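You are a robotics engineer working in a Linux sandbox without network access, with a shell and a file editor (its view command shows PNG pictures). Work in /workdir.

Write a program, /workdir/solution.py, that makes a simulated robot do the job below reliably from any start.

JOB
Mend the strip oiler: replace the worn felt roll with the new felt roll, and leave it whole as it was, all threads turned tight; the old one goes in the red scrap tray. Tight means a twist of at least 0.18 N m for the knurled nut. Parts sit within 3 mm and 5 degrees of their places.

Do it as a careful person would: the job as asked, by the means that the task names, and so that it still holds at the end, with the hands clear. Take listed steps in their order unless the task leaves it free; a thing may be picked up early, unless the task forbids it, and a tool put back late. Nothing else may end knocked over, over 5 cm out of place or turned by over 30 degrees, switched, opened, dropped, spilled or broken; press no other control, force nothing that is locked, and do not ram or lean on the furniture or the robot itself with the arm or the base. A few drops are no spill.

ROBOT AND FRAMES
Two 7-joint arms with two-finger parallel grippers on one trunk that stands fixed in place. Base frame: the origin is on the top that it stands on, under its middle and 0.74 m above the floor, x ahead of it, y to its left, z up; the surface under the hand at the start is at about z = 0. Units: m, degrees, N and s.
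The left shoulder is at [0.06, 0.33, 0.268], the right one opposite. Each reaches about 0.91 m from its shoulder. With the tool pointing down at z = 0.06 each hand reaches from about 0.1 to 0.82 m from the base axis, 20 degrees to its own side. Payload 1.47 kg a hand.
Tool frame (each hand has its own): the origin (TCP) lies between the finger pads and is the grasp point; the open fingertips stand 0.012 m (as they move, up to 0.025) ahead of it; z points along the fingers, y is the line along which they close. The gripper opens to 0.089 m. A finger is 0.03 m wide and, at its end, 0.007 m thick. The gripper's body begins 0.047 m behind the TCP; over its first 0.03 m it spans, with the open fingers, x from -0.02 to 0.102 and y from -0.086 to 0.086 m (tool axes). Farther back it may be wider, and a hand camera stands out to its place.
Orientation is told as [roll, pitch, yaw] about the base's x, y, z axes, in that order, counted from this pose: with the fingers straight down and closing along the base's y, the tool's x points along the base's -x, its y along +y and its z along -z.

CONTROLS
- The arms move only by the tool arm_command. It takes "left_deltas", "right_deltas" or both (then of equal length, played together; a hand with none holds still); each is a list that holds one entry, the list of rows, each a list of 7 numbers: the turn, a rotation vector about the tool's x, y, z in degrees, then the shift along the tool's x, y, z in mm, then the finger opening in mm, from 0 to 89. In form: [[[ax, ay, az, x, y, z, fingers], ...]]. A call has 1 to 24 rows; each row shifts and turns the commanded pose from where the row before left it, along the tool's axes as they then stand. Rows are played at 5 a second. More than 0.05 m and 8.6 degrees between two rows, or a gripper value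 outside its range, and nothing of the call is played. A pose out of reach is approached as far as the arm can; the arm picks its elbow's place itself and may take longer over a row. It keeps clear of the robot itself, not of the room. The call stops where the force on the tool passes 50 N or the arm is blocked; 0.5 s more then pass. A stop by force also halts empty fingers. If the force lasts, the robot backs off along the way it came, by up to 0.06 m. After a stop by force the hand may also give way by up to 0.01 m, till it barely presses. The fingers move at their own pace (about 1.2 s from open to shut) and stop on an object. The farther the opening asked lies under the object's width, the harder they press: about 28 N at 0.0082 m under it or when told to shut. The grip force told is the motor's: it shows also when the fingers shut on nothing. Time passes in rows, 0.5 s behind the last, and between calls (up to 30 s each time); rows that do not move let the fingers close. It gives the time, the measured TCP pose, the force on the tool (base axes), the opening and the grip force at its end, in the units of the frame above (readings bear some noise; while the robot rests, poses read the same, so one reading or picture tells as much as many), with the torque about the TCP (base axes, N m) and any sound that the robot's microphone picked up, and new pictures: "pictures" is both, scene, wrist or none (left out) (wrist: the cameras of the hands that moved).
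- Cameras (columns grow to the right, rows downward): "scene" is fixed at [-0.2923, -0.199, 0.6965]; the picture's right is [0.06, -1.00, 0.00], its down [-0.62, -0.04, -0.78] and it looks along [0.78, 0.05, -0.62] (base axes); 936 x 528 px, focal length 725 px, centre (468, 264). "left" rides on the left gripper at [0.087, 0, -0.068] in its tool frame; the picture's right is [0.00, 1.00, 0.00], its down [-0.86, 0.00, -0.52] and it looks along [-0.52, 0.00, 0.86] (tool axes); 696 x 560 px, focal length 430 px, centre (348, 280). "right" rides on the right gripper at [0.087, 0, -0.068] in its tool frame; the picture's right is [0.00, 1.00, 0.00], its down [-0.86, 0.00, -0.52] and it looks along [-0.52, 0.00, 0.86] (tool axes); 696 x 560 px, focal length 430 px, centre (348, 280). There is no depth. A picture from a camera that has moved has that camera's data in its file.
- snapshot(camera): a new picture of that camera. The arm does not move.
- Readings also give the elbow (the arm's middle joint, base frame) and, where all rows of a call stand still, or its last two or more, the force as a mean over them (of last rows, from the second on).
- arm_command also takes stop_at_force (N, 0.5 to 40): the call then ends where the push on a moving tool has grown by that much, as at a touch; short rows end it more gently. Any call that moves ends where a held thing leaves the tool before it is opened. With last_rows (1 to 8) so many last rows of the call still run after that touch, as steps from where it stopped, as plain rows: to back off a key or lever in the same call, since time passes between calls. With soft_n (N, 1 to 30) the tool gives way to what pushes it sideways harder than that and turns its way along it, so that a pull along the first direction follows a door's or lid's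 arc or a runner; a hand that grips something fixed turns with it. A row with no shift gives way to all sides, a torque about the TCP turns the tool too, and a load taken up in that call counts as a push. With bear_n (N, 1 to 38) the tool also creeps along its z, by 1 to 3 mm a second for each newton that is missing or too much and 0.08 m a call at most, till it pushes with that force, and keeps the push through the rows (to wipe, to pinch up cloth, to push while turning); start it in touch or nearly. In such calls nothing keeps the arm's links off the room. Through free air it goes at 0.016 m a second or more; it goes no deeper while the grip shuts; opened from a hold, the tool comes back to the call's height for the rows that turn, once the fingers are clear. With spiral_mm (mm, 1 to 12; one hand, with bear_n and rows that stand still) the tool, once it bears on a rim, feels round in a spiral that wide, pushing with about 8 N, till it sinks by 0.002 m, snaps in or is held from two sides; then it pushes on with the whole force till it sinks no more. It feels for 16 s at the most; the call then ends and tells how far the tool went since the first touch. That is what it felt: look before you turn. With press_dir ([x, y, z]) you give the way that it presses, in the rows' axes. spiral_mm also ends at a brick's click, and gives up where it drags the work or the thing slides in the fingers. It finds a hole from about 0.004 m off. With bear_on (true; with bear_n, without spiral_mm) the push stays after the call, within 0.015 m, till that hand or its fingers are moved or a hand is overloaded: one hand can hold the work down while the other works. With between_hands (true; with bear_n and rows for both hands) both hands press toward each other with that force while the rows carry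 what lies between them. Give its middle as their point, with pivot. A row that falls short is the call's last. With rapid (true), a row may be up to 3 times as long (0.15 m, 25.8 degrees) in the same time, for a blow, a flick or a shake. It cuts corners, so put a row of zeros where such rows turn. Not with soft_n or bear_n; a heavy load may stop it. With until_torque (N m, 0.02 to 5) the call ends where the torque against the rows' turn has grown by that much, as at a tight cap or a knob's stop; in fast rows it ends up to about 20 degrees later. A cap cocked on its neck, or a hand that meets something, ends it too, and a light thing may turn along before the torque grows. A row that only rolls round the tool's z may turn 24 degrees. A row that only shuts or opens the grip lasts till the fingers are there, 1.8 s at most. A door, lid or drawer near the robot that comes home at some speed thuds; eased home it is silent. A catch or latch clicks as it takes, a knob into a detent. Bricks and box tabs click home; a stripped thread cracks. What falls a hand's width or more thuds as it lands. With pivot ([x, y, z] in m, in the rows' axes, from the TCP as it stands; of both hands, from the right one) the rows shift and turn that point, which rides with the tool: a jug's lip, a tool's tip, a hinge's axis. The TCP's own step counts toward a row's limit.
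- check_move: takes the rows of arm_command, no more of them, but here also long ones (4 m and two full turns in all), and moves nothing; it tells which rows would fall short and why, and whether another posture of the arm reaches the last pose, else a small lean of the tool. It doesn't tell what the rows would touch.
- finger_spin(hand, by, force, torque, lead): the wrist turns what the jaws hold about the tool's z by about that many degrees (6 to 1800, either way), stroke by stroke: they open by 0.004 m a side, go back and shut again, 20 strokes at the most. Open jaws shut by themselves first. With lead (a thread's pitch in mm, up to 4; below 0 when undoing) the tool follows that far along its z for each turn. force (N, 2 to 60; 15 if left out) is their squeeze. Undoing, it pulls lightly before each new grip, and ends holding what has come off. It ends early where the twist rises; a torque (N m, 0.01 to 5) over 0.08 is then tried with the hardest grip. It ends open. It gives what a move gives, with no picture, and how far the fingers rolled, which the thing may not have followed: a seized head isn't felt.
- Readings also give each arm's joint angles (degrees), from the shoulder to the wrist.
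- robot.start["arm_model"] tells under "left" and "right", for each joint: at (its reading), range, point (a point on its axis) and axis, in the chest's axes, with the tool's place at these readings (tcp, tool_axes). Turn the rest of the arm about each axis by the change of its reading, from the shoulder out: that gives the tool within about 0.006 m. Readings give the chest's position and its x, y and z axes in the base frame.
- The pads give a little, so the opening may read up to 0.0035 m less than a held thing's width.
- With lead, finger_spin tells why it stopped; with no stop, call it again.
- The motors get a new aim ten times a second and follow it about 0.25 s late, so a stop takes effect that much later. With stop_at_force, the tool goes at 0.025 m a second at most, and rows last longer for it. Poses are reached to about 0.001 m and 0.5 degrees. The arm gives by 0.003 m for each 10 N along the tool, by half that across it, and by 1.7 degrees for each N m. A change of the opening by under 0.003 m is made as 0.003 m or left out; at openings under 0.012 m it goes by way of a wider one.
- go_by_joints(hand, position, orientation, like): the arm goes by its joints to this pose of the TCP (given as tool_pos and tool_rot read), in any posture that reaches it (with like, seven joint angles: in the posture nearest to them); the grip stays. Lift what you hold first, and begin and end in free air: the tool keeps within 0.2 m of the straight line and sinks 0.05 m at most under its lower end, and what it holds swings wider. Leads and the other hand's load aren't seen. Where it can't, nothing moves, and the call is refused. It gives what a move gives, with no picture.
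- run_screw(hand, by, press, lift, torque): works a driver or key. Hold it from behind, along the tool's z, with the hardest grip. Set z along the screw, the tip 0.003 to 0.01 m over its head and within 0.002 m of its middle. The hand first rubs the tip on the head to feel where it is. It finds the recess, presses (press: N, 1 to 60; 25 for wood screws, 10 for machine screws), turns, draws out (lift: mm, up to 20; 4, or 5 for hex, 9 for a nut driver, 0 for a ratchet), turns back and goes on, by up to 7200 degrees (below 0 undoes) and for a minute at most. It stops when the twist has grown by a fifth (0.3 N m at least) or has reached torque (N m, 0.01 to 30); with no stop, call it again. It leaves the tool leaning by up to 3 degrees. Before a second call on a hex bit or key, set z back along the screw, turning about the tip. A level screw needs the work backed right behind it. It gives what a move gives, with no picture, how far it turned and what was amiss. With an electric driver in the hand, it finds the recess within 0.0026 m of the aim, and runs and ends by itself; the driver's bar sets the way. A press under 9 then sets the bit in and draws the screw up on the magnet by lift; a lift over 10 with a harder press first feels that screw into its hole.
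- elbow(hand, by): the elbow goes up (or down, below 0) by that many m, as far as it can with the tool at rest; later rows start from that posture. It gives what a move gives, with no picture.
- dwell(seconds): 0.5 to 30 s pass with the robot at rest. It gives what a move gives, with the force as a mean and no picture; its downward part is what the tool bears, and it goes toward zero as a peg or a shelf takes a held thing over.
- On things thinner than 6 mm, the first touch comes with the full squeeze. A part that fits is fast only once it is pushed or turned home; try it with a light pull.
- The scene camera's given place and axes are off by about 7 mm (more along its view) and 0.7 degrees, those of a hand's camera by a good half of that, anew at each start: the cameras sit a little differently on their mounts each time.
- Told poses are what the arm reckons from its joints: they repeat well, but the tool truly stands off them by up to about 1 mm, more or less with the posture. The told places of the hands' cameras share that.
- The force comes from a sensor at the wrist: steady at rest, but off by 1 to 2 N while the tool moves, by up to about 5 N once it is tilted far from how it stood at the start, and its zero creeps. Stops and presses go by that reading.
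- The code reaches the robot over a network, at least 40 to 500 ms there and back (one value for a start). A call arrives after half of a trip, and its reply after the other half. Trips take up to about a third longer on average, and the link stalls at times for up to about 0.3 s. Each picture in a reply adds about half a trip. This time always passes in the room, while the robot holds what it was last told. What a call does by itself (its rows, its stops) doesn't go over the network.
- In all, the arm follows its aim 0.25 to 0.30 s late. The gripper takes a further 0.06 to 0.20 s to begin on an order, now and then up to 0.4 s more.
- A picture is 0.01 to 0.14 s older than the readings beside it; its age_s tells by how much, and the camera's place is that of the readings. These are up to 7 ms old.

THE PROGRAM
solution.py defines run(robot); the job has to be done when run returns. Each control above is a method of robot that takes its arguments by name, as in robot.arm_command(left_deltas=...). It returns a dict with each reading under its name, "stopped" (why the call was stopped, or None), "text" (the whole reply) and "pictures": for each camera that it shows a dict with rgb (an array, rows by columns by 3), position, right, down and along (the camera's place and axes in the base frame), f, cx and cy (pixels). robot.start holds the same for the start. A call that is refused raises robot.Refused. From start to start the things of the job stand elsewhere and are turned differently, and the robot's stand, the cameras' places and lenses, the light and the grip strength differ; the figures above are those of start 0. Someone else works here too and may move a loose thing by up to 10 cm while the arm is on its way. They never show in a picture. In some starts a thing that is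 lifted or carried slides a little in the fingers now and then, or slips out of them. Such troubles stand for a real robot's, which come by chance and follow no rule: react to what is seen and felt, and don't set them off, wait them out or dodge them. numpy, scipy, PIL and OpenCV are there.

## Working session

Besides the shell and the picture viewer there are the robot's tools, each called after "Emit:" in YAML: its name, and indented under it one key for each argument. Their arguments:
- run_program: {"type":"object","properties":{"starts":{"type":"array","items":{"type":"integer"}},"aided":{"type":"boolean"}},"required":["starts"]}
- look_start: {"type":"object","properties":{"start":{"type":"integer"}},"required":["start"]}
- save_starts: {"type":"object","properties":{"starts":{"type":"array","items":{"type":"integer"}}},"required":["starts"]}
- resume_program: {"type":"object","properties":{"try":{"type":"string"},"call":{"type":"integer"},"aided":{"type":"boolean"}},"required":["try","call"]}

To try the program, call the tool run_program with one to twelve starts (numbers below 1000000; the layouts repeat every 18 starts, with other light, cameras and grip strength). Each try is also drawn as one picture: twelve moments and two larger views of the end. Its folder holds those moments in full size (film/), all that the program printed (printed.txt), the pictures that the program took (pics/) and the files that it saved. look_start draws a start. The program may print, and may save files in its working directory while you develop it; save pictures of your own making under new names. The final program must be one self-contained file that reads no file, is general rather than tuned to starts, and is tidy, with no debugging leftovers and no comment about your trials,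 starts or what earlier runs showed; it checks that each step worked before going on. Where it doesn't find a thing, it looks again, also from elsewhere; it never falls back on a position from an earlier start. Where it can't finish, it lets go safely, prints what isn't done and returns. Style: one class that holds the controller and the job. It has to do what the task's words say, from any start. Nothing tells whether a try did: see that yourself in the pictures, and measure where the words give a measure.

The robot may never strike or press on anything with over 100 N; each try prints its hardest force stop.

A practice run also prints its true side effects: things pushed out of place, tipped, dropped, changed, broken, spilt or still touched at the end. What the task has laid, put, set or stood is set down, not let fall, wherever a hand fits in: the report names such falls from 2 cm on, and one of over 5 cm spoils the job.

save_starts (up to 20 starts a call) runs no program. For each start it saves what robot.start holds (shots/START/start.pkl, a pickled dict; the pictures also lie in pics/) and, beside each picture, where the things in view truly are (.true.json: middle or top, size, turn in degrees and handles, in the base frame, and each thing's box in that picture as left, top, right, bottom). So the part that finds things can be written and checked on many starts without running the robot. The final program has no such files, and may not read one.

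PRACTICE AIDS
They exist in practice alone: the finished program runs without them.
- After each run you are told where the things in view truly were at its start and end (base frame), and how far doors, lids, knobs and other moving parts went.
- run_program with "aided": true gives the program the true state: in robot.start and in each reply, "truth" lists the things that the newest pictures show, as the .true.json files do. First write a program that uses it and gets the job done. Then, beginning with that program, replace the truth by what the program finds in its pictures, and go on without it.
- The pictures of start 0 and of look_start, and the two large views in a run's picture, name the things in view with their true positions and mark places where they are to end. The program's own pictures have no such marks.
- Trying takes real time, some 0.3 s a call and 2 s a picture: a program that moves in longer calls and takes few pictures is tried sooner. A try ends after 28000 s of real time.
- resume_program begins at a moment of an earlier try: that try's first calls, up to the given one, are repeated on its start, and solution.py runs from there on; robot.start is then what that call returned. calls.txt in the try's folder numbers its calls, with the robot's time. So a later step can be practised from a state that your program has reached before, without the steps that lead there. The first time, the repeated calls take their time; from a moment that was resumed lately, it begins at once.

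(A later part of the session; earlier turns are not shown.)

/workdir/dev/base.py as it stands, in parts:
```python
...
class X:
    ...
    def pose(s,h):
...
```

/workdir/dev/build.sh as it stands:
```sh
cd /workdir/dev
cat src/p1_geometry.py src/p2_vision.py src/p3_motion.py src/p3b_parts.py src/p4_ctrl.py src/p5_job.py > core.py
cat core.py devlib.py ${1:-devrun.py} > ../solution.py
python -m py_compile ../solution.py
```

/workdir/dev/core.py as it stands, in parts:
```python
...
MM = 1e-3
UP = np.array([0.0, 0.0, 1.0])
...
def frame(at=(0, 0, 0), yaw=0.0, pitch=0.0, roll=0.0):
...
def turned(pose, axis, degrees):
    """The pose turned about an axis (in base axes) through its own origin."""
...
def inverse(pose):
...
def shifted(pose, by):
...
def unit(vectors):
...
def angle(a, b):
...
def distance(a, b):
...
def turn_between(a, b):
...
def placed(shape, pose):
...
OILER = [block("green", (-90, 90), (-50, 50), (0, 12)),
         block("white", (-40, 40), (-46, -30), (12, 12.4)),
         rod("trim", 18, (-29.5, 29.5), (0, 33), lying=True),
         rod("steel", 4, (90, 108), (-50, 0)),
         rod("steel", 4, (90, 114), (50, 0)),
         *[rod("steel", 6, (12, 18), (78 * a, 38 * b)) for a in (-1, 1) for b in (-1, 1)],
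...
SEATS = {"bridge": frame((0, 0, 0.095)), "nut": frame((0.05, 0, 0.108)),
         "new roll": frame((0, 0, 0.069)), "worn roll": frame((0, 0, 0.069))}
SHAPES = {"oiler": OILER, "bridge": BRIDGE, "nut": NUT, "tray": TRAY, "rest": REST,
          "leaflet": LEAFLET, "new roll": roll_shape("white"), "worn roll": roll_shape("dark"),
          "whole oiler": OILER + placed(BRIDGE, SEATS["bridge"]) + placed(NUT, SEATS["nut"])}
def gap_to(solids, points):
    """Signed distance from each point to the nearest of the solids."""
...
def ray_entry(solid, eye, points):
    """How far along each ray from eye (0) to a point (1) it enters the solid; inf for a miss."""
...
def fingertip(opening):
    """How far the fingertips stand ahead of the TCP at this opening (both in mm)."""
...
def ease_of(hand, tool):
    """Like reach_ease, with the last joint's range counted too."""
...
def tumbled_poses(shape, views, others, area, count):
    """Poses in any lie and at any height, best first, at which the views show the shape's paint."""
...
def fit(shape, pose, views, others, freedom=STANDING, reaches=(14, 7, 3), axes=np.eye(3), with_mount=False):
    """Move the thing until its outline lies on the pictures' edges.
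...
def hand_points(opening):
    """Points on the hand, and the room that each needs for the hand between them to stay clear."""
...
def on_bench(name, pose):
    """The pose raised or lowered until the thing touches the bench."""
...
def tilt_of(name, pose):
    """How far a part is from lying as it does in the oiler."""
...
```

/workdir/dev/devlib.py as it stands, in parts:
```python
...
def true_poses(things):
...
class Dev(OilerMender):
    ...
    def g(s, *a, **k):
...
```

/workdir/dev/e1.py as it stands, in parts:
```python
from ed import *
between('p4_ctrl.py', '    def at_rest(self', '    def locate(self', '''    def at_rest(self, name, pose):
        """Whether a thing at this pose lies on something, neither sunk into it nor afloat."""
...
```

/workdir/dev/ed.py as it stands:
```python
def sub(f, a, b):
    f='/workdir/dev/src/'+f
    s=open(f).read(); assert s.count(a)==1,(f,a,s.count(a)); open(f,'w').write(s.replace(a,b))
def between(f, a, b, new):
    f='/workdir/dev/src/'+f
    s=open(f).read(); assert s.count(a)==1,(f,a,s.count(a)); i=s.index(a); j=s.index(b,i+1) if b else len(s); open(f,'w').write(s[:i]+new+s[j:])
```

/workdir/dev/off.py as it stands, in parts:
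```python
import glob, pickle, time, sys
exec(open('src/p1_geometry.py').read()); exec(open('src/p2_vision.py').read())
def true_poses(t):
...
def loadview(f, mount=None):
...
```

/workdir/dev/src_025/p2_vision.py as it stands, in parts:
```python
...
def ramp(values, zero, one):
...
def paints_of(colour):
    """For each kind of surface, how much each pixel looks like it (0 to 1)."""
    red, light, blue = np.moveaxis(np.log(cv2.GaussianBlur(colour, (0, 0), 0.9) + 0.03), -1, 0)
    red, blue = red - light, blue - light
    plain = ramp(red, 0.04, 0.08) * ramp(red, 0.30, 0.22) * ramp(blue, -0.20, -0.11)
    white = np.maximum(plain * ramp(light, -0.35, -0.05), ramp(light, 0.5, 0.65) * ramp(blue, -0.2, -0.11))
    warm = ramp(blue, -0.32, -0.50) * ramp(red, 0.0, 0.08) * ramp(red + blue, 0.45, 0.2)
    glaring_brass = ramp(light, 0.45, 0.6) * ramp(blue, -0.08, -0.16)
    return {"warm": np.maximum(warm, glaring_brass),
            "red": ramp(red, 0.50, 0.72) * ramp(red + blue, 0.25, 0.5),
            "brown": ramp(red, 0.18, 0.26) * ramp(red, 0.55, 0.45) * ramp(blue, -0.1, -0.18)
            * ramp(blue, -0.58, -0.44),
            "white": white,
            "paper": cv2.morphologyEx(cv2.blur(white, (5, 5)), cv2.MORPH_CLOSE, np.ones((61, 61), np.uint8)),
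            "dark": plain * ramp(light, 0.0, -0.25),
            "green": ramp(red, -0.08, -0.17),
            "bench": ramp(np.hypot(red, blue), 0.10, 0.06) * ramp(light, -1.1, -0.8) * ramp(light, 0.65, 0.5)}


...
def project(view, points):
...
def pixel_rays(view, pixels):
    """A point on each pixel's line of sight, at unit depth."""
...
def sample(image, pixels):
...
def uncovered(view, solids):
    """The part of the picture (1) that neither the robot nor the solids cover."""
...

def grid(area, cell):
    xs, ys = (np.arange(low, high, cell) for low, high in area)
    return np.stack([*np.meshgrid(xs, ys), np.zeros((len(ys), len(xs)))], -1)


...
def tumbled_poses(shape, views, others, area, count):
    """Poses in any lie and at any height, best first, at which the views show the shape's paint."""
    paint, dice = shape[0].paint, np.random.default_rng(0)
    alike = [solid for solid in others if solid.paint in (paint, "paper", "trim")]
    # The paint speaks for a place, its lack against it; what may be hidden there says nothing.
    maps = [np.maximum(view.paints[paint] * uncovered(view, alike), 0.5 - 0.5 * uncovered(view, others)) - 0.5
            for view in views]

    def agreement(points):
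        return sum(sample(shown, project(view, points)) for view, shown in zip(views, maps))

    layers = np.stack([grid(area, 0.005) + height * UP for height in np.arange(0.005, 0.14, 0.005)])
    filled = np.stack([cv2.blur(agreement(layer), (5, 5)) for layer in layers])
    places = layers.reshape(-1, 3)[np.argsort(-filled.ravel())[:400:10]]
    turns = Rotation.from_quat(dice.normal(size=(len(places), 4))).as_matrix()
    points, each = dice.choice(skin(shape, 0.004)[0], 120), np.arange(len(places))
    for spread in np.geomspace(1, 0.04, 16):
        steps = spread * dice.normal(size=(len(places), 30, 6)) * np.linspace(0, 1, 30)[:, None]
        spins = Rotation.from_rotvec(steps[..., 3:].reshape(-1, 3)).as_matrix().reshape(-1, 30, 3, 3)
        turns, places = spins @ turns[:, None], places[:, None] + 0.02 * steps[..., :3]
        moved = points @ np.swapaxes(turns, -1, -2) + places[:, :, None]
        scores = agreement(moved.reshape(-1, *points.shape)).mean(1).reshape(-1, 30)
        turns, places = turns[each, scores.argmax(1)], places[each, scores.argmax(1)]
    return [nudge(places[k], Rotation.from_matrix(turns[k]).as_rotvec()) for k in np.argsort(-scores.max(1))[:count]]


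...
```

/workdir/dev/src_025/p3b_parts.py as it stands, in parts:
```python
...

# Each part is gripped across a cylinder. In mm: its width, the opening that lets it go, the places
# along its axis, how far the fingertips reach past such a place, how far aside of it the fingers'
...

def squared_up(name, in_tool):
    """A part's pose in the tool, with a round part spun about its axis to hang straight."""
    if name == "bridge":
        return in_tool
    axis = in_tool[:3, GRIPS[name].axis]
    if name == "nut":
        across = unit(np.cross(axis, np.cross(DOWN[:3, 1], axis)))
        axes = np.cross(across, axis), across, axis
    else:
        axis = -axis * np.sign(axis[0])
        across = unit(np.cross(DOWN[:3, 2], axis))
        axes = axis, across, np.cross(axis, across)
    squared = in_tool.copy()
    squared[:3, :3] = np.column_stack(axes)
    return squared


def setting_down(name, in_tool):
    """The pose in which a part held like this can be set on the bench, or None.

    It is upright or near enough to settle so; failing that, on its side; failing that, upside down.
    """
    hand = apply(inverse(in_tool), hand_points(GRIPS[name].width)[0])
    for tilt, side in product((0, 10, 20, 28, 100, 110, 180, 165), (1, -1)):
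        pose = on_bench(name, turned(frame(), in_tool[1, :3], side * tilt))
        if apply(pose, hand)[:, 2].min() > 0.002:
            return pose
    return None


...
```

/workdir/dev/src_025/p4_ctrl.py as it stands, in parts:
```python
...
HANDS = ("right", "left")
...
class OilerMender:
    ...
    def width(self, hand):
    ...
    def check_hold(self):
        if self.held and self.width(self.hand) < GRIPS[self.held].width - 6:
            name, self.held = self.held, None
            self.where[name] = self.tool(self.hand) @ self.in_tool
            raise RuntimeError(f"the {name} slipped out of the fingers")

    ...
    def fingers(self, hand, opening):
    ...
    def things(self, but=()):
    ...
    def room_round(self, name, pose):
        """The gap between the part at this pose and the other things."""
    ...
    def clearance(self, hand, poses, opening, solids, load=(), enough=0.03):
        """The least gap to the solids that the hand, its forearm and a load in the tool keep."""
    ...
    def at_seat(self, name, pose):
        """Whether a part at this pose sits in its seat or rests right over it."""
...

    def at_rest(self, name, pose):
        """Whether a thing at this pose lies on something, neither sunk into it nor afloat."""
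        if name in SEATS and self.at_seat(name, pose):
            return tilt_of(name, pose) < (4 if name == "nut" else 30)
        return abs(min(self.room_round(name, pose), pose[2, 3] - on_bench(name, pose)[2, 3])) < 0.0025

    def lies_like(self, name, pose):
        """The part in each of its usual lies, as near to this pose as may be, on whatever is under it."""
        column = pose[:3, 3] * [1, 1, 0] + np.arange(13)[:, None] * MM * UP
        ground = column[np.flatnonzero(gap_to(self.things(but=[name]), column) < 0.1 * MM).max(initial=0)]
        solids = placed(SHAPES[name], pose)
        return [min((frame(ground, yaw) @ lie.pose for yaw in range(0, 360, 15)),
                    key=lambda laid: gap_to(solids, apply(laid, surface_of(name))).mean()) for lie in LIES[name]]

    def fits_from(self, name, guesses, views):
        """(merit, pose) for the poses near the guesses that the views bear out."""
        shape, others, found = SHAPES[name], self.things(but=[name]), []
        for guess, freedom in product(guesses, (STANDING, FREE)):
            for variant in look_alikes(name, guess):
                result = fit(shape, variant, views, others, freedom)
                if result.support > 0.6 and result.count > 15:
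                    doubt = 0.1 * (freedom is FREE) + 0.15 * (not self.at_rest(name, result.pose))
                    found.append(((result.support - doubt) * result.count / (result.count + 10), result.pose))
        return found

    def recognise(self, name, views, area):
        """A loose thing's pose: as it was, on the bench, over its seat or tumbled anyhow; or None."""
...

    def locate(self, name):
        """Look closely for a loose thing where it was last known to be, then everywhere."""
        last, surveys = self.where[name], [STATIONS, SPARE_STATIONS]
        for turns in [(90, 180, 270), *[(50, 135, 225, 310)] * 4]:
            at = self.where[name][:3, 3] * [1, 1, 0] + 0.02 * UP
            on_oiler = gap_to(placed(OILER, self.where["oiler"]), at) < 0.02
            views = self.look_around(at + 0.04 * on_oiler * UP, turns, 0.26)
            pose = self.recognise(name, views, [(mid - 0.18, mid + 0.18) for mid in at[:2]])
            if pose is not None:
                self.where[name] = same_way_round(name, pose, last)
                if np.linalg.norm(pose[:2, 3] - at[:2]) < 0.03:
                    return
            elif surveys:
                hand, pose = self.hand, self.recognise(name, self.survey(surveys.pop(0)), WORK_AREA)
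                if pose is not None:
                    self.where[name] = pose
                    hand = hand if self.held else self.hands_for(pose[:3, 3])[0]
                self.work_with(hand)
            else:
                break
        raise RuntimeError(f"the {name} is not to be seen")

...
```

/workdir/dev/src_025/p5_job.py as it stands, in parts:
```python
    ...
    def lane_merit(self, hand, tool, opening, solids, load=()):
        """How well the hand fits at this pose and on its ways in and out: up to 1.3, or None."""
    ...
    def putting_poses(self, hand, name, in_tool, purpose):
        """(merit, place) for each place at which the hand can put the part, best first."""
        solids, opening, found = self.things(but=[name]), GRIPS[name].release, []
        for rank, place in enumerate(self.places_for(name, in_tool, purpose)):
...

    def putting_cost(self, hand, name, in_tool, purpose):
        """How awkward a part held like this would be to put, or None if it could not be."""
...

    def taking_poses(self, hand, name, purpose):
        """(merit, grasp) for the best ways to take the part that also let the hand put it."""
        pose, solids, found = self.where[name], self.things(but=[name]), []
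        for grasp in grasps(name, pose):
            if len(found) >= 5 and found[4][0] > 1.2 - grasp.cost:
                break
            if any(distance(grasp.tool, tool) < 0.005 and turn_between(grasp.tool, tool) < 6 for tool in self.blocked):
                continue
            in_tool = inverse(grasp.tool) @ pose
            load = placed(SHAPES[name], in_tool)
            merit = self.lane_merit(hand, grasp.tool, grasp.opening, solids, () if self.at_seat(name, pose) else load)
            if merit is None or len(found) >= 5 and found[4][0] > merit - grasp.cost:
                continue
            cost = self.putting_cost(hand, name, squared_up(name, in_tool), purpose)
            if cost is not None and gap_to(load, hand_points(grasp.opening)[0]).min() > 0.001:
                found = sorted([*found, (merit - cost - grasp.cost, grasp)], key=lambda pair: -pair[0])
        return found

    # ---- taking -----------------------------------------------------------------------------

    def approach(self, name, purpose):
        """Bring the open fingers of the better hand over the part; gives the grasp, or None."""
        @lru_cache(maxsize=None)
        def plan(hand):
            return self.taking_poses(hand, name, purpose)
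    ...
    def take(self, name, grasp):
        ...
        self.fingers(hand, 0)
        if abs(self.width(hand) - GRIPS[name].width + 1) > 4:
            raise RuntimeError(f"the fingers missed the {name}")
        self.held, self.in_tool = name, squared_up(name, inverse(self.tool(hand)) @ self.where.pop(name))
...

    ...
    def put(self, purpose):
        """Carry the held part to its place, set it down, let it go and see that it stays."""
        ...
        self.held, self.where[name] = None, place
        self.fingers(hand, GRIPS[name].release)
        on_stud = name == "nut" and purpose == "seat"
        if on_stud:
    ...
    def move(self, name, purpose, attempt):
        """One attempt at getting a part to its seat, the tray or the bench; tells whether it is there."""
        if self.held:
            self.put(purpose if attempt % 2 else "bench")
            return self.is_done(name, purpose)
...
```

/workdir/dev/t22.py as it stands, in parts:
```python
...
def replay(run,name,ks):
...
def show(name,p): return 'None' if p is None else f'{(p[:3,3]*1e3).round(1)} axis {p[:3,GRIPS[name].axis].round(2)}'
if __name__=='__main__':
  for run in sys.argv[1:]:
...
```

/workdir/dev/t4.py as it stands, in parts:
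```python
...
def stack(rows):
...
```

```bash
cd /workdir/dev; cat > e2.py <<'EOF'
from ed import *
sub('p2_vision.py', '''    plain = ramp(red, 0.04, 0.08) * ramp(red, 0.30, 0.22) * ramp(blue, -0.20, -0.11)
    white = np.maximum(plain * ramp(light, -0.35, -0.05), ramp(light, 0.5, 0.65) * ramp(blue, -0.2, -0.11))
''', '''    plain = ramp(red, 0.04, 0.08) * ramp(blue, -0.20, -0.11)
    white = np.maximum(plain * ramp(red, 0.30, 0.22) * ramp(light, -0.35, -0.05),
                       ramp(light, 0.5, 0.65) * ramp(blue, -0.2, -0.11))
''')
sub('p2_vision.py', '"dark": plain * ramp(light, 0.0, -0.25),', '"dark": plain * ramp(red, 0.55, 0.42) * ramp(light, 0.3, 0.1),')

between('p3b_parts.py', '# Each part is gripped across', 'def squared_up', '''# Each part is gripped on a cylinder. In mm: the width between the fingers, the opening that lets go,
# the places along the cylinder's axis, how far the fingertips reach past such a place, how far aside
# of it the fingers' middle lies, and the openings to come at it with; the first of each is preferred.
Grip = namedtuple("Grip", "axis width release places depths asides openings")
ROLL_GRIP = Grip(0, 36, 44, (0, 8, -8, 14, -14), (10, 6), (0,), (52, 44))
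END_GRIP = Grip(0, 63, 72, (0,), (-6.5,), (0, 8, -8), (74,))      # for a roll with no room at its sides
GRIPS = {"nut": Grip(2, 26, 38, (2,), (6, 3, 0), (0, 9, -9), (38, 31)),
         "bridge": Grip(2, 28, 38, (25, 32), (14, 7), (0,), (46, 38)),
         "new roll": ROLL_GRIP, "worn roll": ROLL_GRIP}
Grasp = namedtuple("Grasp", "cost tool opening width")


def grip_of(name, in_tool):
    """The grip that holds a part at this pose in the tool."""
    return END_GRIP if name.endswith("roll") and abs(in_tool[1, 0]) > 0.7 else GRIPS[name]


def grasps(name, pose):
    """Ways to take the part as it lies, cheapest first."""
    grip = GRIPS[name]
    axis = pose[:3, grip.axis]
    if abs(axis[2]) > 0.7:
        upward, stiffness = axis * np.sign(axis[2]), 30
        closings = [(0.3 * abs(np.sin(np.radians(spin))), turned(pose, axis, spin)[:3, 1], grip)
                    for spin in range(0, 360, 15)]
    else:
        upward, stiffness = UP, 80
        closings = [(abs(lean) / 100, side * turned(frame(), axis, lean)[:3, :3] @ unit(np.cross(UP, axis)), grip)
                    for side in (-1, 1) for lean in (0, 8, -8, 16, -16, 25, -25)]
        closings += [(0.7, side * axis, END_GRIP) for side in (-1, 1) if grip is ROLL_GRIP]
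    found = []
    for (cost, closing, grip), pitch in product(closings, (0, 10, -10, 20, -20, 32, -32, 45, -45)):
        along = unit(np.cross(closing, np.cross(closing, upward)))
        tool = np.eye(4)
        tool[:3, :3] = np.column_stack([np.cross(closing, along), closing, along])
        tool = turned(tool, closing, pitch)
        for place, depth, aside, opening in product(grip.places, grip.depths, grip.asides, grip.openings):
            at = pose[:3, 3] + (place * axis + tool[:3, :3] @ [aside, 0, depth - fingertip(grip.width)]) * MM
            strain = (abs(pitch) / stiffness + abs(place - grip.places[0]) / 70 + (grip.depths[0] - depth) / 25
                      + abs(aside) / 25 + (grip.openings[0] - opening) / 60)
            found.append(Grasp(cost + strain, shifted(tool, at), opening, grip.width))
    return sorted(found, key=lambda grasp: grasp.cost)


''')
sub('p3b_parts.py', 'axis = -axis * np.sign(axis[0])', 'axis = axis if axis[0] < 0 else -axis')
sub('p3b_parts.py', 'hand_points(GRIPS[name].width)[0]', 'hand_points(grip_of(name, in_tool).width)[0]')
sub('p4_ctrl.py', 'GRIPS[self.held].width - 6', 'grip_of(self.held, self.in_tool).width - 6')
sub('p5_job.py', 'self.things(but=[name]), GRIPS[name].release, []', 'self.things(but=[name]), grip_of(name, in_tool).release, []')
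sub('p5_job.py', '''        if abs(self.width(hand) - GRIPS[name].width + 1) > 4:
''', '''        if abs(self.width(hand) - grasp.width + 1) > 4:
            self.blocked.append(grasp.tool)
''')
sub('p5_job.py', 'self.fingers(hand, GRIPS[name].release)', 'self.fingers(hand, grip_of(name, self.in_tool).release)')
sub('p5_job.py', '''            cost = self.putting_cost(hand, name, squared_up(name, in_tool), purpose)
            if cost is not None and gap_to(load, hand_points(grasp.opening)[0]).min() > 0.001:
''', '''            if (self.clearance(hand, [grasp.tool], grasp.width, solids) <= 0
                    or gap_to(load, hand_points(grasp.opening)[0]).min() < 0.001):
                continue
            cost = self.putting_cost(hand, name, squared_up(name, in_tool), purpose)
            if cost is not None:
''')
EOF
python3 e2.py; cat t11.py t23.py
```

```text
# offline grasp planning on true layouts
exec(open('st.py').read())
for i in map(int,sys.argv[1:]):
    r=R(); r.start=pickle.load(open(f'/workdir/shots/{i}/start.pkl','rb'))
    m=OilerMender(r); V,T=load(i); m.wide_views=V[:6]
    m.where=dict(T); m.seated={'nut','bridge','worn roll'}; m.hand=m.hands_for(apply(T['oiler'],[0,0,.08]))[0]
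    print('start',i,m.hand[0],end=': ')
    for name,purpose in (('nut','bench'),('bridge','bench'),('worn roll','tray'),('new roll','seat'),('bridge','seat'),('nut','seat')):
        t0=time.time(); o=[]; P={}
        for h in HANDS:
            F=P[h]=m.taking_poses(h,name,purpose)
            o.append(f'{h[0]}{F[0][0]:.2f}' if F else h[0]+'--')
        print(name[:3],*o,f'{time.time()-t0:.0f}s',end=' ')
        h=m.hand if P[m.hand] else OTHER[m.hand]
        it=squared_up(name,inverse(P[h][0][1].tool)@m.where.pop(name)); m.seated.discard(name)
        pl=m.putting_poses(h,name,it,purpose)[0][1]; m.where[name]=pl
        if purpose=='seat': m.seated.add(name)
        print(pl[:2,3].round(2) if purpose=='bench' else '',end='| ')
    print()
# graspability of a dropped nut round the oiler
exec(open('st.py').read())
i=int(sys.argv[1]); r=R(); r.start=pickle.load(open(f'/workdir/shots/{i}/start.pkl','rb'))
m=OilerMender(r); V,T=load(i); m.where={k:T[k] for k in('oiler','bridge')}; m.where['new roll']=m.seat_of('new roll'); h=m.hands_for(T['oiler'][:3,3])[0]
for y in (0,10,20,30,37,45,64,70,80):
    row=''
    for x in (0,10,20,30,40,50,60,74,80,88,104,110):
        pose=None
        for lev in ((.012,) if x<=90 and y<=50 else (0,)):
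            p=T['oiler']@frame((x*MM,y*MM,lev+.008),roll=180)
            if m.room_round('nut',p)>-.0005: pose=p
        if pose is None: row+='   . '; continue
        sol=m.things(but=['nut']); best=None
        for g in grasps('nut',pose):
            me=m.lane_merit(h,g.tool,g.opening,sol,placed(NUT,inverse(g.tool)@pose))
            if me is not None and me>.3+.0008/.008: best=g.cost; break
        row+=' --- ' if best is None else f'{best:4.1f} '
    print(y,row,flush=True)
```

```bash
cd /workdir/dev; cat > e3.py <<'EOF'
from ed import *
between('p4_ctrl.py', '    def at_rest(self', '    def lies_like', '''    def doubt_of(self, name, pose):
        """How unlikely a pose is: 0 where the thing lies on something, more if afloat or sunk into it."""
        if name in SEATS and self.at_seat(name, pose):
            return 0.0 if tilt_of(name, pose) < (4 if name == "nut" else 30) else 0.15
        gap = min(self.room_round(name, pose), pose[2, 3] - on_bench(name, pose)[2, 3])
        sunk = gap_to(placed(OILER, self.where["oiler"]), pose[:3, 3]) < -0.004
        return 1.0 if sunk else 0.15 * (abs(gap) > 0.0025)

''')
sub('p4_ctrl.py', '0.15 * (not self.at_rest(name, result.pose))', 'self.doubt_of(name, result.pose)')
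sub('p4_ctrl.py', '''    def locate(self, name):
''', '''    def keep_up_with(self, names, views):
        """Note where the views show that these things have been pushed a little."""
        for name in names:
            result = fit(SHAPES[name], self.where[name], views, self.things(but=[name]), reaches=(30, 14, 7, 3))
            if result.support > 0.65 and result.count > 100 and distance(result.pose, self.where[name]) > 0.002:
                self.where[name] = result.pose

    def locate(self, name):
''')
sub('p4_ctrl.py', '''            pose = self.recognise(name, views, [(mid''', '''            if views:
                self.keep_up_with(sorted(set(self.where) - {name, "oiler", "leaflet", *self.seated}), views)
            pose = self.recognise(name, views, [(mid''')
sub('p5_job.py', '''        if self.held:
            self.put(purpose if attempt''', '''        if not attempt:
            self.blocked = []
        if self.held:
            self.put(purpose if attempt''')
EOF
python3 e3.py; sh build.sh
cat > t25.py <<'EOF'
exec(open('t22.py').read().split("if __name__")[0])
for run,ks in (('026_start0',(22,23,24)),('026_start1',(39,40,41)),('026_start1',(47,48,49)),('026_start2',(21,22,23,24)),('026_start11',(20,21,22,23))):
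    name='worn roll'; m,V,area=replay(run,name,ks); w0=dict(m.where)
    m.keep_up_with(sorted(set(m.where)-{name,'oiler','leaflet'}),V)
    print(run,{k:((m.where[k]-w0[k])[:3,3]*1e3).round(1) for k in w0 if m.where[k] is not w0[k]})
    p=m.recognise(name,V,area); m.where[name]=p; print(show(name,p), max(x for x,_ in m.fits_from(name,[p],V)))
    for h in HANDS:
        print('  ',h,[(round(a,2),round(g.cost,2),g.width,round(angle(g.tool[:3,2],-UP))) for a,g in m.taking_poses(h,name,'tray')])
EOF
python3 t25.py
```

```text
026_start0 {}Traceback (most recent call last):
  File "/workdir/dev/t25.py", line 6, in <module>
    p=m.recognise(name,V,area); m.where[name]=p; print(show(name,p), max(x for x,_ in m.fits_from(name,[p],V)))
                                                                                      ~~~~~~~~~~~^^^^^^^^^^^^
  File "<string>", line 1156, in fits_from
  File "<string>", line 576, in fit
  File "<string>", line 563, in unpack
TypeError: 'NoneType' object is not subscriptable
```

```bash
cd /workdir/dev; python3 v2.py "worn roll" 026_start0:22 026_start0:23 026_start0:24 026_start6:29 026_start7:19; cat > t26.py <<'EOF'
exec(open('t22.py').read().split("if __name__")[0])
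name='worn roll'; m,V,area=replay('026_start0',name,(22,23,24))
T=true_poses(loadview('/workdir/runs/026_start0/view024.pkl')[1]['truth'])
o=m.things(but=[name])
for v in V: print(fit(SHAPES[name],T[name],[v],o)[1:])
print(fit(SHAPES[name],T[name],V,o)[1:])
print([show(name,p) for p in tumbled_poses(SHAPES[name],V,o,area,6)])
EOF
python3 t26.py
```

```text
(0.7530864197530864, 81)
(0.6486486486486487, 74)
(0.8024691358024691, 81)
(0.6949152542372882, 236)
['[ 510.8 -258.1   16.9] axis [-0.32  0.12 -0.94]', '[ 509.  -260.    15.4] axis [-0.34  0.08 -0.94]', '[ 510.2 -259.    21.2] axis [-0.51  0.3  -0.81]', '[ 510.6 -260.1   13.8] axis [-0.12 -0.04 -0.99]', '[ 514.3 -266.9   13.3] axis [-0.19 -0.04 -0.98]', '[ 513.1 -264.7   16.2] axis [-0.23 -0.18 -0.96]']
```

View /workdir/view/v1.png

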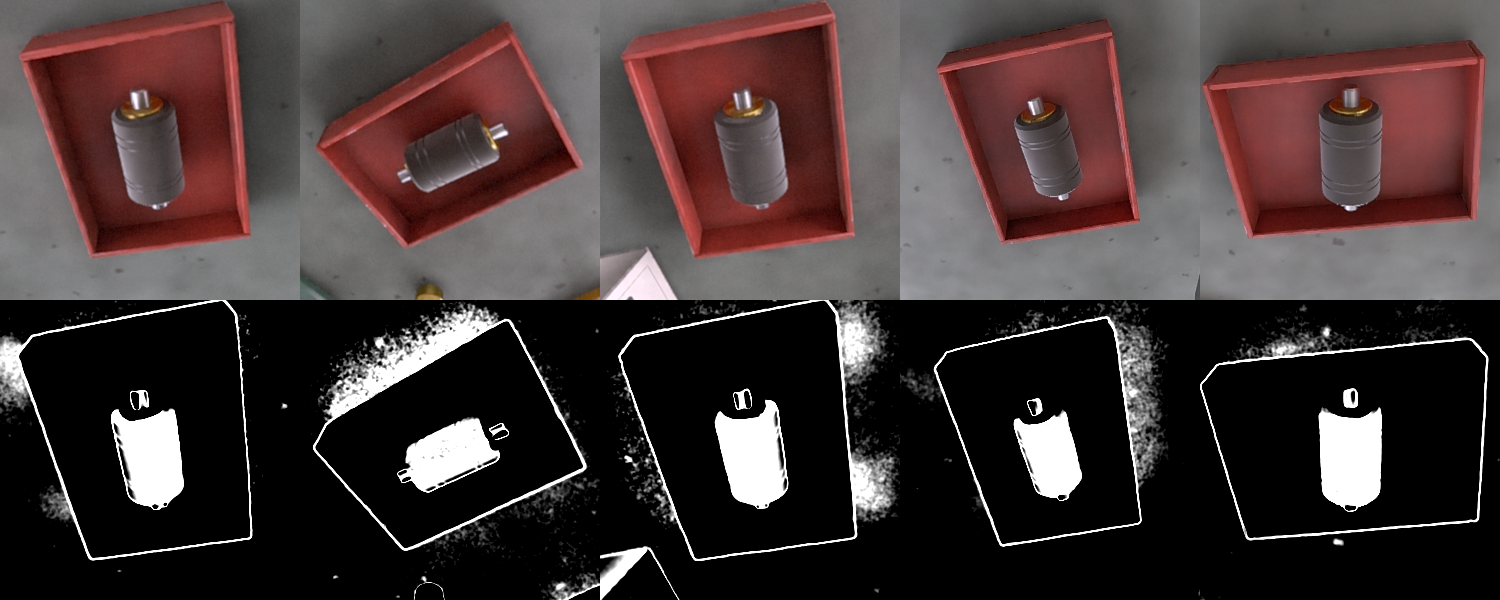

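```bash
cd /workdir/dev; cat > e4.py <<'EOF'
from ed import *
sub('p2_vision.py', '''def grid(area, cell):''', '''def nearness_map(view, solids):
    """For each pixel, one over the depth at which it shows a solid; 0 where it shows none."""
    height, width = view.colour.shape[:2]
    pixels = np.stack(np.meshgrid(np.arange(1.5, width, 4), np.arange(1.5, height, 4)), -1)
    rays = pixel_rays(view, pixels.reshape(-1, 2))
    depth = np.min([ray_entry(solid, view.pose[:3, 3], rays) for solid in solids], axis=0)
    nearness = 1 / np.maximum(depth, 0.01).reshape(pixels.shape[:2]).astype(np.float32)
    return cv2.resize(nearness, (width, height), interpolation=cv2.INTER_NEAREST)


def grid(area, cell):''')
between('p2_vision.py', '    # The paint speaks for a place', '    layers = np.stack([grid(area', '''    maps = [np.minimum(view.paints[paint] - 0.5, 0.5 * uncovered(view, alike)) for view in views]
    screens = [nearness_map(view, others + view.robot) for view in views]

    def agreement(points):
        """The paint speaks for a point and its lack against it, unless the point would be hidden."""
        total = 0.0
        for view, shown, screen in zip(views, maps, screens):
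            pixels, depth = project(view, points), (points - view.pose[:3, 3]) @ view.pose[:3, 2]
            total = total + sample(shown, pixels) * (sample(screen, pixels) * depth < 1)
        return total

''')
EOF
python3 e4.py; sh build.sh; time python3 t25.py
```

```text
026_start0 {}
[ 512.2 -260.9   21.9] axis [-0.61  0.79  0.  ] 0.664
   right [(1.3, 0.0, 36, 0), (1.3, 0.0, 36, 0), (1.19, 0.11, 36, 0), (1.18, 0.11, 36, 0), (1.18, 0.11, 36, 0), (0.88, 0.08, 36, 8), (0.88, 0.08, 36, 8), (0.88, 0.08, 36, 8), (0.88, 0.08, 36, 8)]
   left [(0.72, 0.41, 36, 20), (0.62, 0.4, 36, 10), (0.62, 0.52, 36, 20), (0.58, 0.52, 36, 20), (0.53, 0.54, 36, 20), (0.53, 0.48, 36, 10), (0.46, 0.24, 36, 10), (0.41, 0.33, 36, 10), (0.36, 0.48, 36, 13), (0.19, 0.37, 36, 10), (0.14, 0.46, 36, 10), (0.08, 0.25, 36, 20), (0.01, 0.36, 36, 20), (-0.04, 0.45, 36, 20), (-0.09, 0.36, 36, 20), (-0.19, 0.32, 36, 13), (-0.19, 0.32, 36, 13), (-0.19, 0.38, 36, 20), (-0.21, 0.45, 36, 20), (-0.4, 0.4, 36, 32)]
026_start1 {}
[304.6 129.5  17.9] axis [-0.08  1.    0.  ] 0.7910447761194029
   right []
   left []
026_start1 {'tray': array([ 2.6, -0.2,  0. ])}
[309.8 129.8  17.9] axis [-0.07  1.    0.  ] 0.7606837606837606
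   right [(-0.17, 0.7, 63, 0), (-0.17, 0.7, 63, 0), (-0.37, 0.82, 63, 10), (-0.37, 0.82, 63, 10), (-0.43, 0.82, 63, 10)]
   left [(-0.17, 0.7, 63, 0), (-0.24, 0.7, 63, 0), (-0.37, 0.82, 63, 10), (-0.43, 0.82, 63, 10), (-0.43, 0.82, 63, 10)]
026_start2 {'tray': array([-14.9,  -4.5,   0. ]), 'bridge': array([1.1, 1.9, 0. ])}
[402.   10.7  17.9] axis [0.35 0.94 0.  ] 0.747093023255814
   right [(0.63, 0.57, 36, 16), (0.63, 0.35, 36, 8), (0.62, 0.25, 36, 0), (0.58, 0.52, 36, 16), (0.54, 0.24, 36, 8), (0.53, 0.37, 36, 8), (0.51, 0.5, 36, 13), (0.48, 0.08, 36, 8), (0.45, 0.33, 36, 8), (0.44, 0.29, 36, 10), (0.43, 0.33, 36, 8), (0.42, 0.25, 36, 0), (0.39, 0.21, 36, 13), (0.37, 0.16, 36, 0), (0.34, 0.19, 36, 8), (0.33, 0.11, 36, 0), (0.27, 0.08, 36, 8), (0.2, 0.13, 36, 0), (0.18, 0.12, 36, 10), (0.13, 0.11, 36, 0)]
   left [(0.63, 0.57, 36, 16), (0.63, 0.57, 36, 16), (0.63, 0.35, 36, 8), (0.63, 0.35, 36, 8), (0.62, 0.25, 36, 0), (0.62, 0.25, 36, 0), (0.58, 0.52, 36, 16), (0.58, 0.52, 36, 16), (0.54, 0.24, 36, 8), (0.54, 0.24, 36, 8), (0.48, 0.08, 36, 8), (0.48, 0.08, 36, 8), (0.39, 0.21, 36, 13), (0.39, 0.21, 36, 13), (0.37, 0.16, 36, 0), (0.37, 0.16, 36, 0), (0.34, 0.19, 36, 8), (0.34, 0.19, 36, 8), (0.33, 0.11, 36, 0), (0.33, 0.11, 36, 0), (0.2, 0.13, 36, 0), (0.2, 0.13, 36, 0), (0.18, 0.12, 36, 10), (0.18, 0.12, 36, 10)]
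026_start11 {}
[423.1 -84.1  17.9] axis [-0.82  0.57  0.  ] 0.5946969696969697
   right []
   left []
real	1m16.927s
user	1m17.046s
sys	0m0.124s
```

```bash
cd /workdir/dev; cat > e5.py <<'EOF'
from ed import *
between('p5_job.py', '    def taking_poses(self', '    # ---- taking ---', '''    def taking_poses(self, hand, name, purpose):
        """(merit, grasp) for the best ways to take the part that also let the hand put it."""
        pose, solids, found = self.where[name], self.things(but=[name]), []
        # On its way up the part may brush what it lies against, and its seat guides it.
        core = [solid._replace(half=np.maximum(solid.half - 2 * MM, 0.5 * MM)) for solid in SHAPES[name]
                if not self.at_seat(name, pose)]
        for grasp in grasps(name, pose):
            to_beat = found[4][0] if len(found) > 4 else -np.inf
            if 1.2 - grasp.cost < to_beat:
                break
            if any(distance(grasp.tool, tool) < 0.005 and turn_between(grasp.tool, tool) < 6 for tool in self.blocked):
                continue
            in_tool = inverse(grasp.tool) @ pose
            merit = self.lane_merit(hand, grasp.tool, grasp.opening, solids, placed(core, in_tool))
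            if (merit is None or merit - grasp.cost < to_beat
                    or self.clearance(hand, [grasp.tool], grasp.width, solids) <= 0
                    or gap_to(placed(SHAPES[name], in_tool), hand_points(grasp.opening)[0]).min() < MM):
                continue
            cost = self.putting_cost(hand, name, squared_up(name, in_tool), purpose)
            if cost is not None:
                found = sorted([*found, (merit - cost - grasp.cost, grasp)], key=lambda pair: -pair[0])
        return found

''')
EOF
python3 e5.py; sh build.sh; sed -i 's/for a,g in m.taking_poses(h,name,.tray.)\]/for a,g in m.taking_poses(h,name,"tray")[:3]]/' t25.py; time python3 t25.py
```

```text
026_start0 {}
[ 512.2 -260.9   21.9] axis [-0.61  0.79  0.  ] 0.664
   right [(1.3, 0.0, 36, 0), (1.3, 0.0, 36, 0), (1.19, 0.11, 36, 0)]
   left [(0.72, 0.41, 36, 20), (0.62, 0.4, 36, 10), (0.62, 0.52, 36, 20)]
026_start1 {}
[304.6 129.5  17.9] axis [-0.08  1.    0.  ] 0.7910447761194029
   right [(-0.33, 0.82, 63, 10), (-0.47, 1.02, 63, 0), (-0.47, 1.02, 63, 0)]
   left [(-0.4, 0.82, 63, 10), (-0.47, 1.02, 63, 0), (-0.54, 1.02, 63, 0)]
026_start1 {'tray': array([ 2.6, -0.2,  0. ])}
[309.8 129.8  17.9] axis [-0.07  1.    0.  ] 0.7606837606837606
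   right [(0.03, 0.7, 63, 0), (-0.15, 1.02, 63, 0), (-0.17, 0.7, 63, 0)]
   left [(-0.04, 0.7, 63, 0), (-0.17, 0.7, 63, 0), (-0.23, 1.02, 63, 0)]
026_start2 {'tray': array([-14.9,  -4.5,   0. ]), 'bridge': array([1.1, 1.9, 0. ])}
[402.   10.7  17.9] axis [0.35 0.94 0.  ] 0.747093023255814
   right [(0.63, 0.57, 36, 16), (0.63, 0.35, 36, 8), (0.62, 0.25, 36, 0)]
   left [(0.63, 0.57, 36, 16), (0.63, 0.57, 36, 16), (0.63, 0.35, 36, 8)]
026_start11 {}
[423.1 -84.1  17.9] axis [-0.82  0.57  0.  ] 0.5946969696969697
   right []
   left []
real	1m21.197s
user	1m21.326s
sys	0m0.104s
```

```bash
cd /workdir/dev; cat > t26.py <<'EOF'
exec(open('t22.py').read().split("if __name__")[0])
name='worn roll'; m,V,area=replay('026_start11',name,(24,25,26))
p=m.where[name]; print((inverse(m.where['oiler'])@p)[:3,3], (inverse(m.where['leaflet'])@p)[:3,3], m.room_round(name,p))
T=true_poses(loadview('/workdir/runs/026_start11/view024.pkl')[1]['truth']); print(T['leaflet'][:3,3],m.where['leaflet'][:3,3])
for g in grasps(name,p):
    if g.width==63 and g.cost<1.3:
        print(round(g.cost,2),(inverse(m.where['oiler'])@g.tool)[:3,[0,2]][1].round(2),[round(ease_of(h,g.tool),2) for h in HANDS],{k:[round(m.clearance(h,[g.tool],g.opening,placed(SHAPES[k],m.where[k]))*1e3,1) for h in HANDS] for k in('oiler','leaflet')})
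EOF
python3 t26.py; cp ../runs/026_start11/film.png ../view/f.png
```

```text
[0.02980366 0.06686522 0.01788991] [ 0.10538809 -0.10470664  0.01788991] -0.0014893911272556835
[0.391 0.065 0.   ] [0.38941126 0.06069051 0.        ]
0.7 [1. 0.] [1.0, 1.0] {'oiler': [10.3, 10.3], 'leaflet': [-36.3, -36.3]}
0.7 [-1.  0.] [0.23, 1.0] {'oiler': [-2.0, -2.0], 'leaflet': [5.3, 5.3]}
0.82 [0.98 0.17] [1.0, 1.0] {'oiler': [-0.3, -0.3], 'leaflet': [-11.5, -11.5]}
0.82 [ 0.98 -0.17] [1.0, 1.0] {'oiler': [15.9, 15.9], 'leaflet': [-36.4, -36.4]}
0.82 [-0.98 -0.17] [0.23, 1.0] {'oiler': [-1.7, -1.7], 'leaflet': [-3.6, -3.6]}
0.82 [-0.98  0.17] [0.24, 1.0] {'oiler': [-4.6, -4.6], 'leaflet': [8.2, 8.2]}
0.95 [0.94 0.34] [1.0, 1.0] {'oiler': [-5.3, -5.3], 'leaflet': [10.0, 10.0]}
0.95 [ 0.94 -0.34] [1.0, 1.0] {'oiler': [19.1, 19.1], 'leaflet': [-36.5, -36.5]}
0.95 [-0.94 -0.34] [0.22, 1.0] {'oiler': [11.9, 11.9], 'leaflet': [-21.0, -21.0]}
0.95 [-0.94  0.34] [0.24, 1.0] {'oiler': [-5.3, -5.3], 'leaflet': [11.3, 11.3]}
1.02 [1. 0.] [1.0, 1.0] {'oiler': [16.1, 16.1], 'leaflet': [-36.0, -36.0]}
1.02 [1. 0.] [1.0, 1.0] {'oiler': [7.8, 7.8], 'leaflet': [-30.3, -30.3]}
1.02 [-1.  0.] [0.24, 1.0] {'oiler': [-1.8, -1.8], 'leaflet': [12.2, 12.2]}
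1.02 [-1.  0.] [0.22, 1.0] {'oiler': [-3.3, -3.3], 'leaflet': [-1.5, -1.5]}
1.1 [0.85 0.53] [1.0, 0.96] {'oiler': [-10.7, -10.7], 'leaflet': [15.2, 15.2]}
1.1 [ 0.85 -0.53] [1.0, 1.0] {'oiler': [22.6, 22.6], 'leaflet': [-36.9, -50.0]}
1.1 [-0.85 -0.53] [0.22, 1.0] {'oiler': [22.6, 22.6], 'leaflet': [-38.0, -50.0]}
1.1 [-0.85  0.53] [0.25, 0.96] {'oiler': [-10.7, -10.7], 'leaflet': [15.2, 15.2]}
1.15 [0.98 0.17] [1.0, 1.0] {'oiler': [-2.2, -2.2], 'leaflet': [-17.6, -17.6]}
1.15 [0.98 0.17] [1.0, 1.0] {'oiler': [-2.7, -2.7], 'leaflet': [-5.4, -5.4]}
1.15 [ 0.98 -0.17] [1.0, 1.0] {'oiler': [18.8, 18.8], 'leaflet': [-36.5, -36.5]}
1.15 [ 0.98 -0.17] [1.0, 1.0] {'oiler': [13.6, 13.6], 'leaflet': [-36.7, -36.7]}
1.15 [-0.98 -0.17] [0.24, 1.0] {'oiler': [-2.5, -2.5], 'leaflet': [4.0, 4.0]}
1.15 [-0.98 -0.17] [0.22, 1.0] {'oiler': [-0.4, -0.4], 'leaflet': [-8.1, -8.1]}
1.15 [-0.98  0.17] [0.25, 1.0] {'oiler': [-4.5, -4.5], 'leaflet': [14.3, 14.3]}
1.15 [-0.98  0.17] [0.23, 1.0] {'oiler': [-4.9, -4.9], 'leaflet': [2.1, 2.1]}
1.26 [0.71 0.71] [1.0, 0.67] {'oiler': [-14.5, -14.5], 'leaflet': [19.3, 19.3]}
1.26 [ 0.71 -0.71] [0.58, 1.0] {'oiler': [0.2, 0.2], 'leaflet': [-86.9, -73.5]}
1.26 [-0.71 -0.71] [0.21, 1.0] {'oiler': [24.4, 24.4], 'leaflet': [-86.9, -73.5]}
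1.26 [-0.71  0.71] [0.26, 0.67] {'oiler': [-14.5, -14.5], 'leaflet': [0.2, 0.2]}
1.27 [0.94 0.34] [1.0, 1.0] {'oiler': [-4.0, -4.0], 'leaflet': [4.9, 4.9]}
1.27 [0.94 0.34] [1.0, 1.0] {'oiler': [-10.3, -10.3], 'leaflet': [15.2, 15.2]}
1.27 [ 0.94 -0.34] [1.0, 1.0] {'oiler': [20.6, 20.6], 'leaflet': [-36.9, -36.9]}
1.27 [ 0.94 -0.34] [1.0, 1.0] {'oiler': [17.7, 17.7], 'leaflet': [-36.9, -36.9]}
1.27 [-0.94 -0.34] [0.23, 1.0] {'oiler': [11.7, 11.7], 'leaflet': [-13.2, -13.2]}
1.27 [-0.94 -0.34] [0.21, 1.0] {'oiler': [12.2, 12.2], 'leaflet': [-28.9, -28.9]}
1.27 [-0.94  0.34] [0.25, 1.0] {'oiler': [-10.3, -10.3], 'leaflet': [16.4, 16.4]}
1.27 [-0.94  0.34] [0.24, 1.0] {'oiler': [-5.4, -5.4], 'leaflet': [6.2, 6.2]}
```

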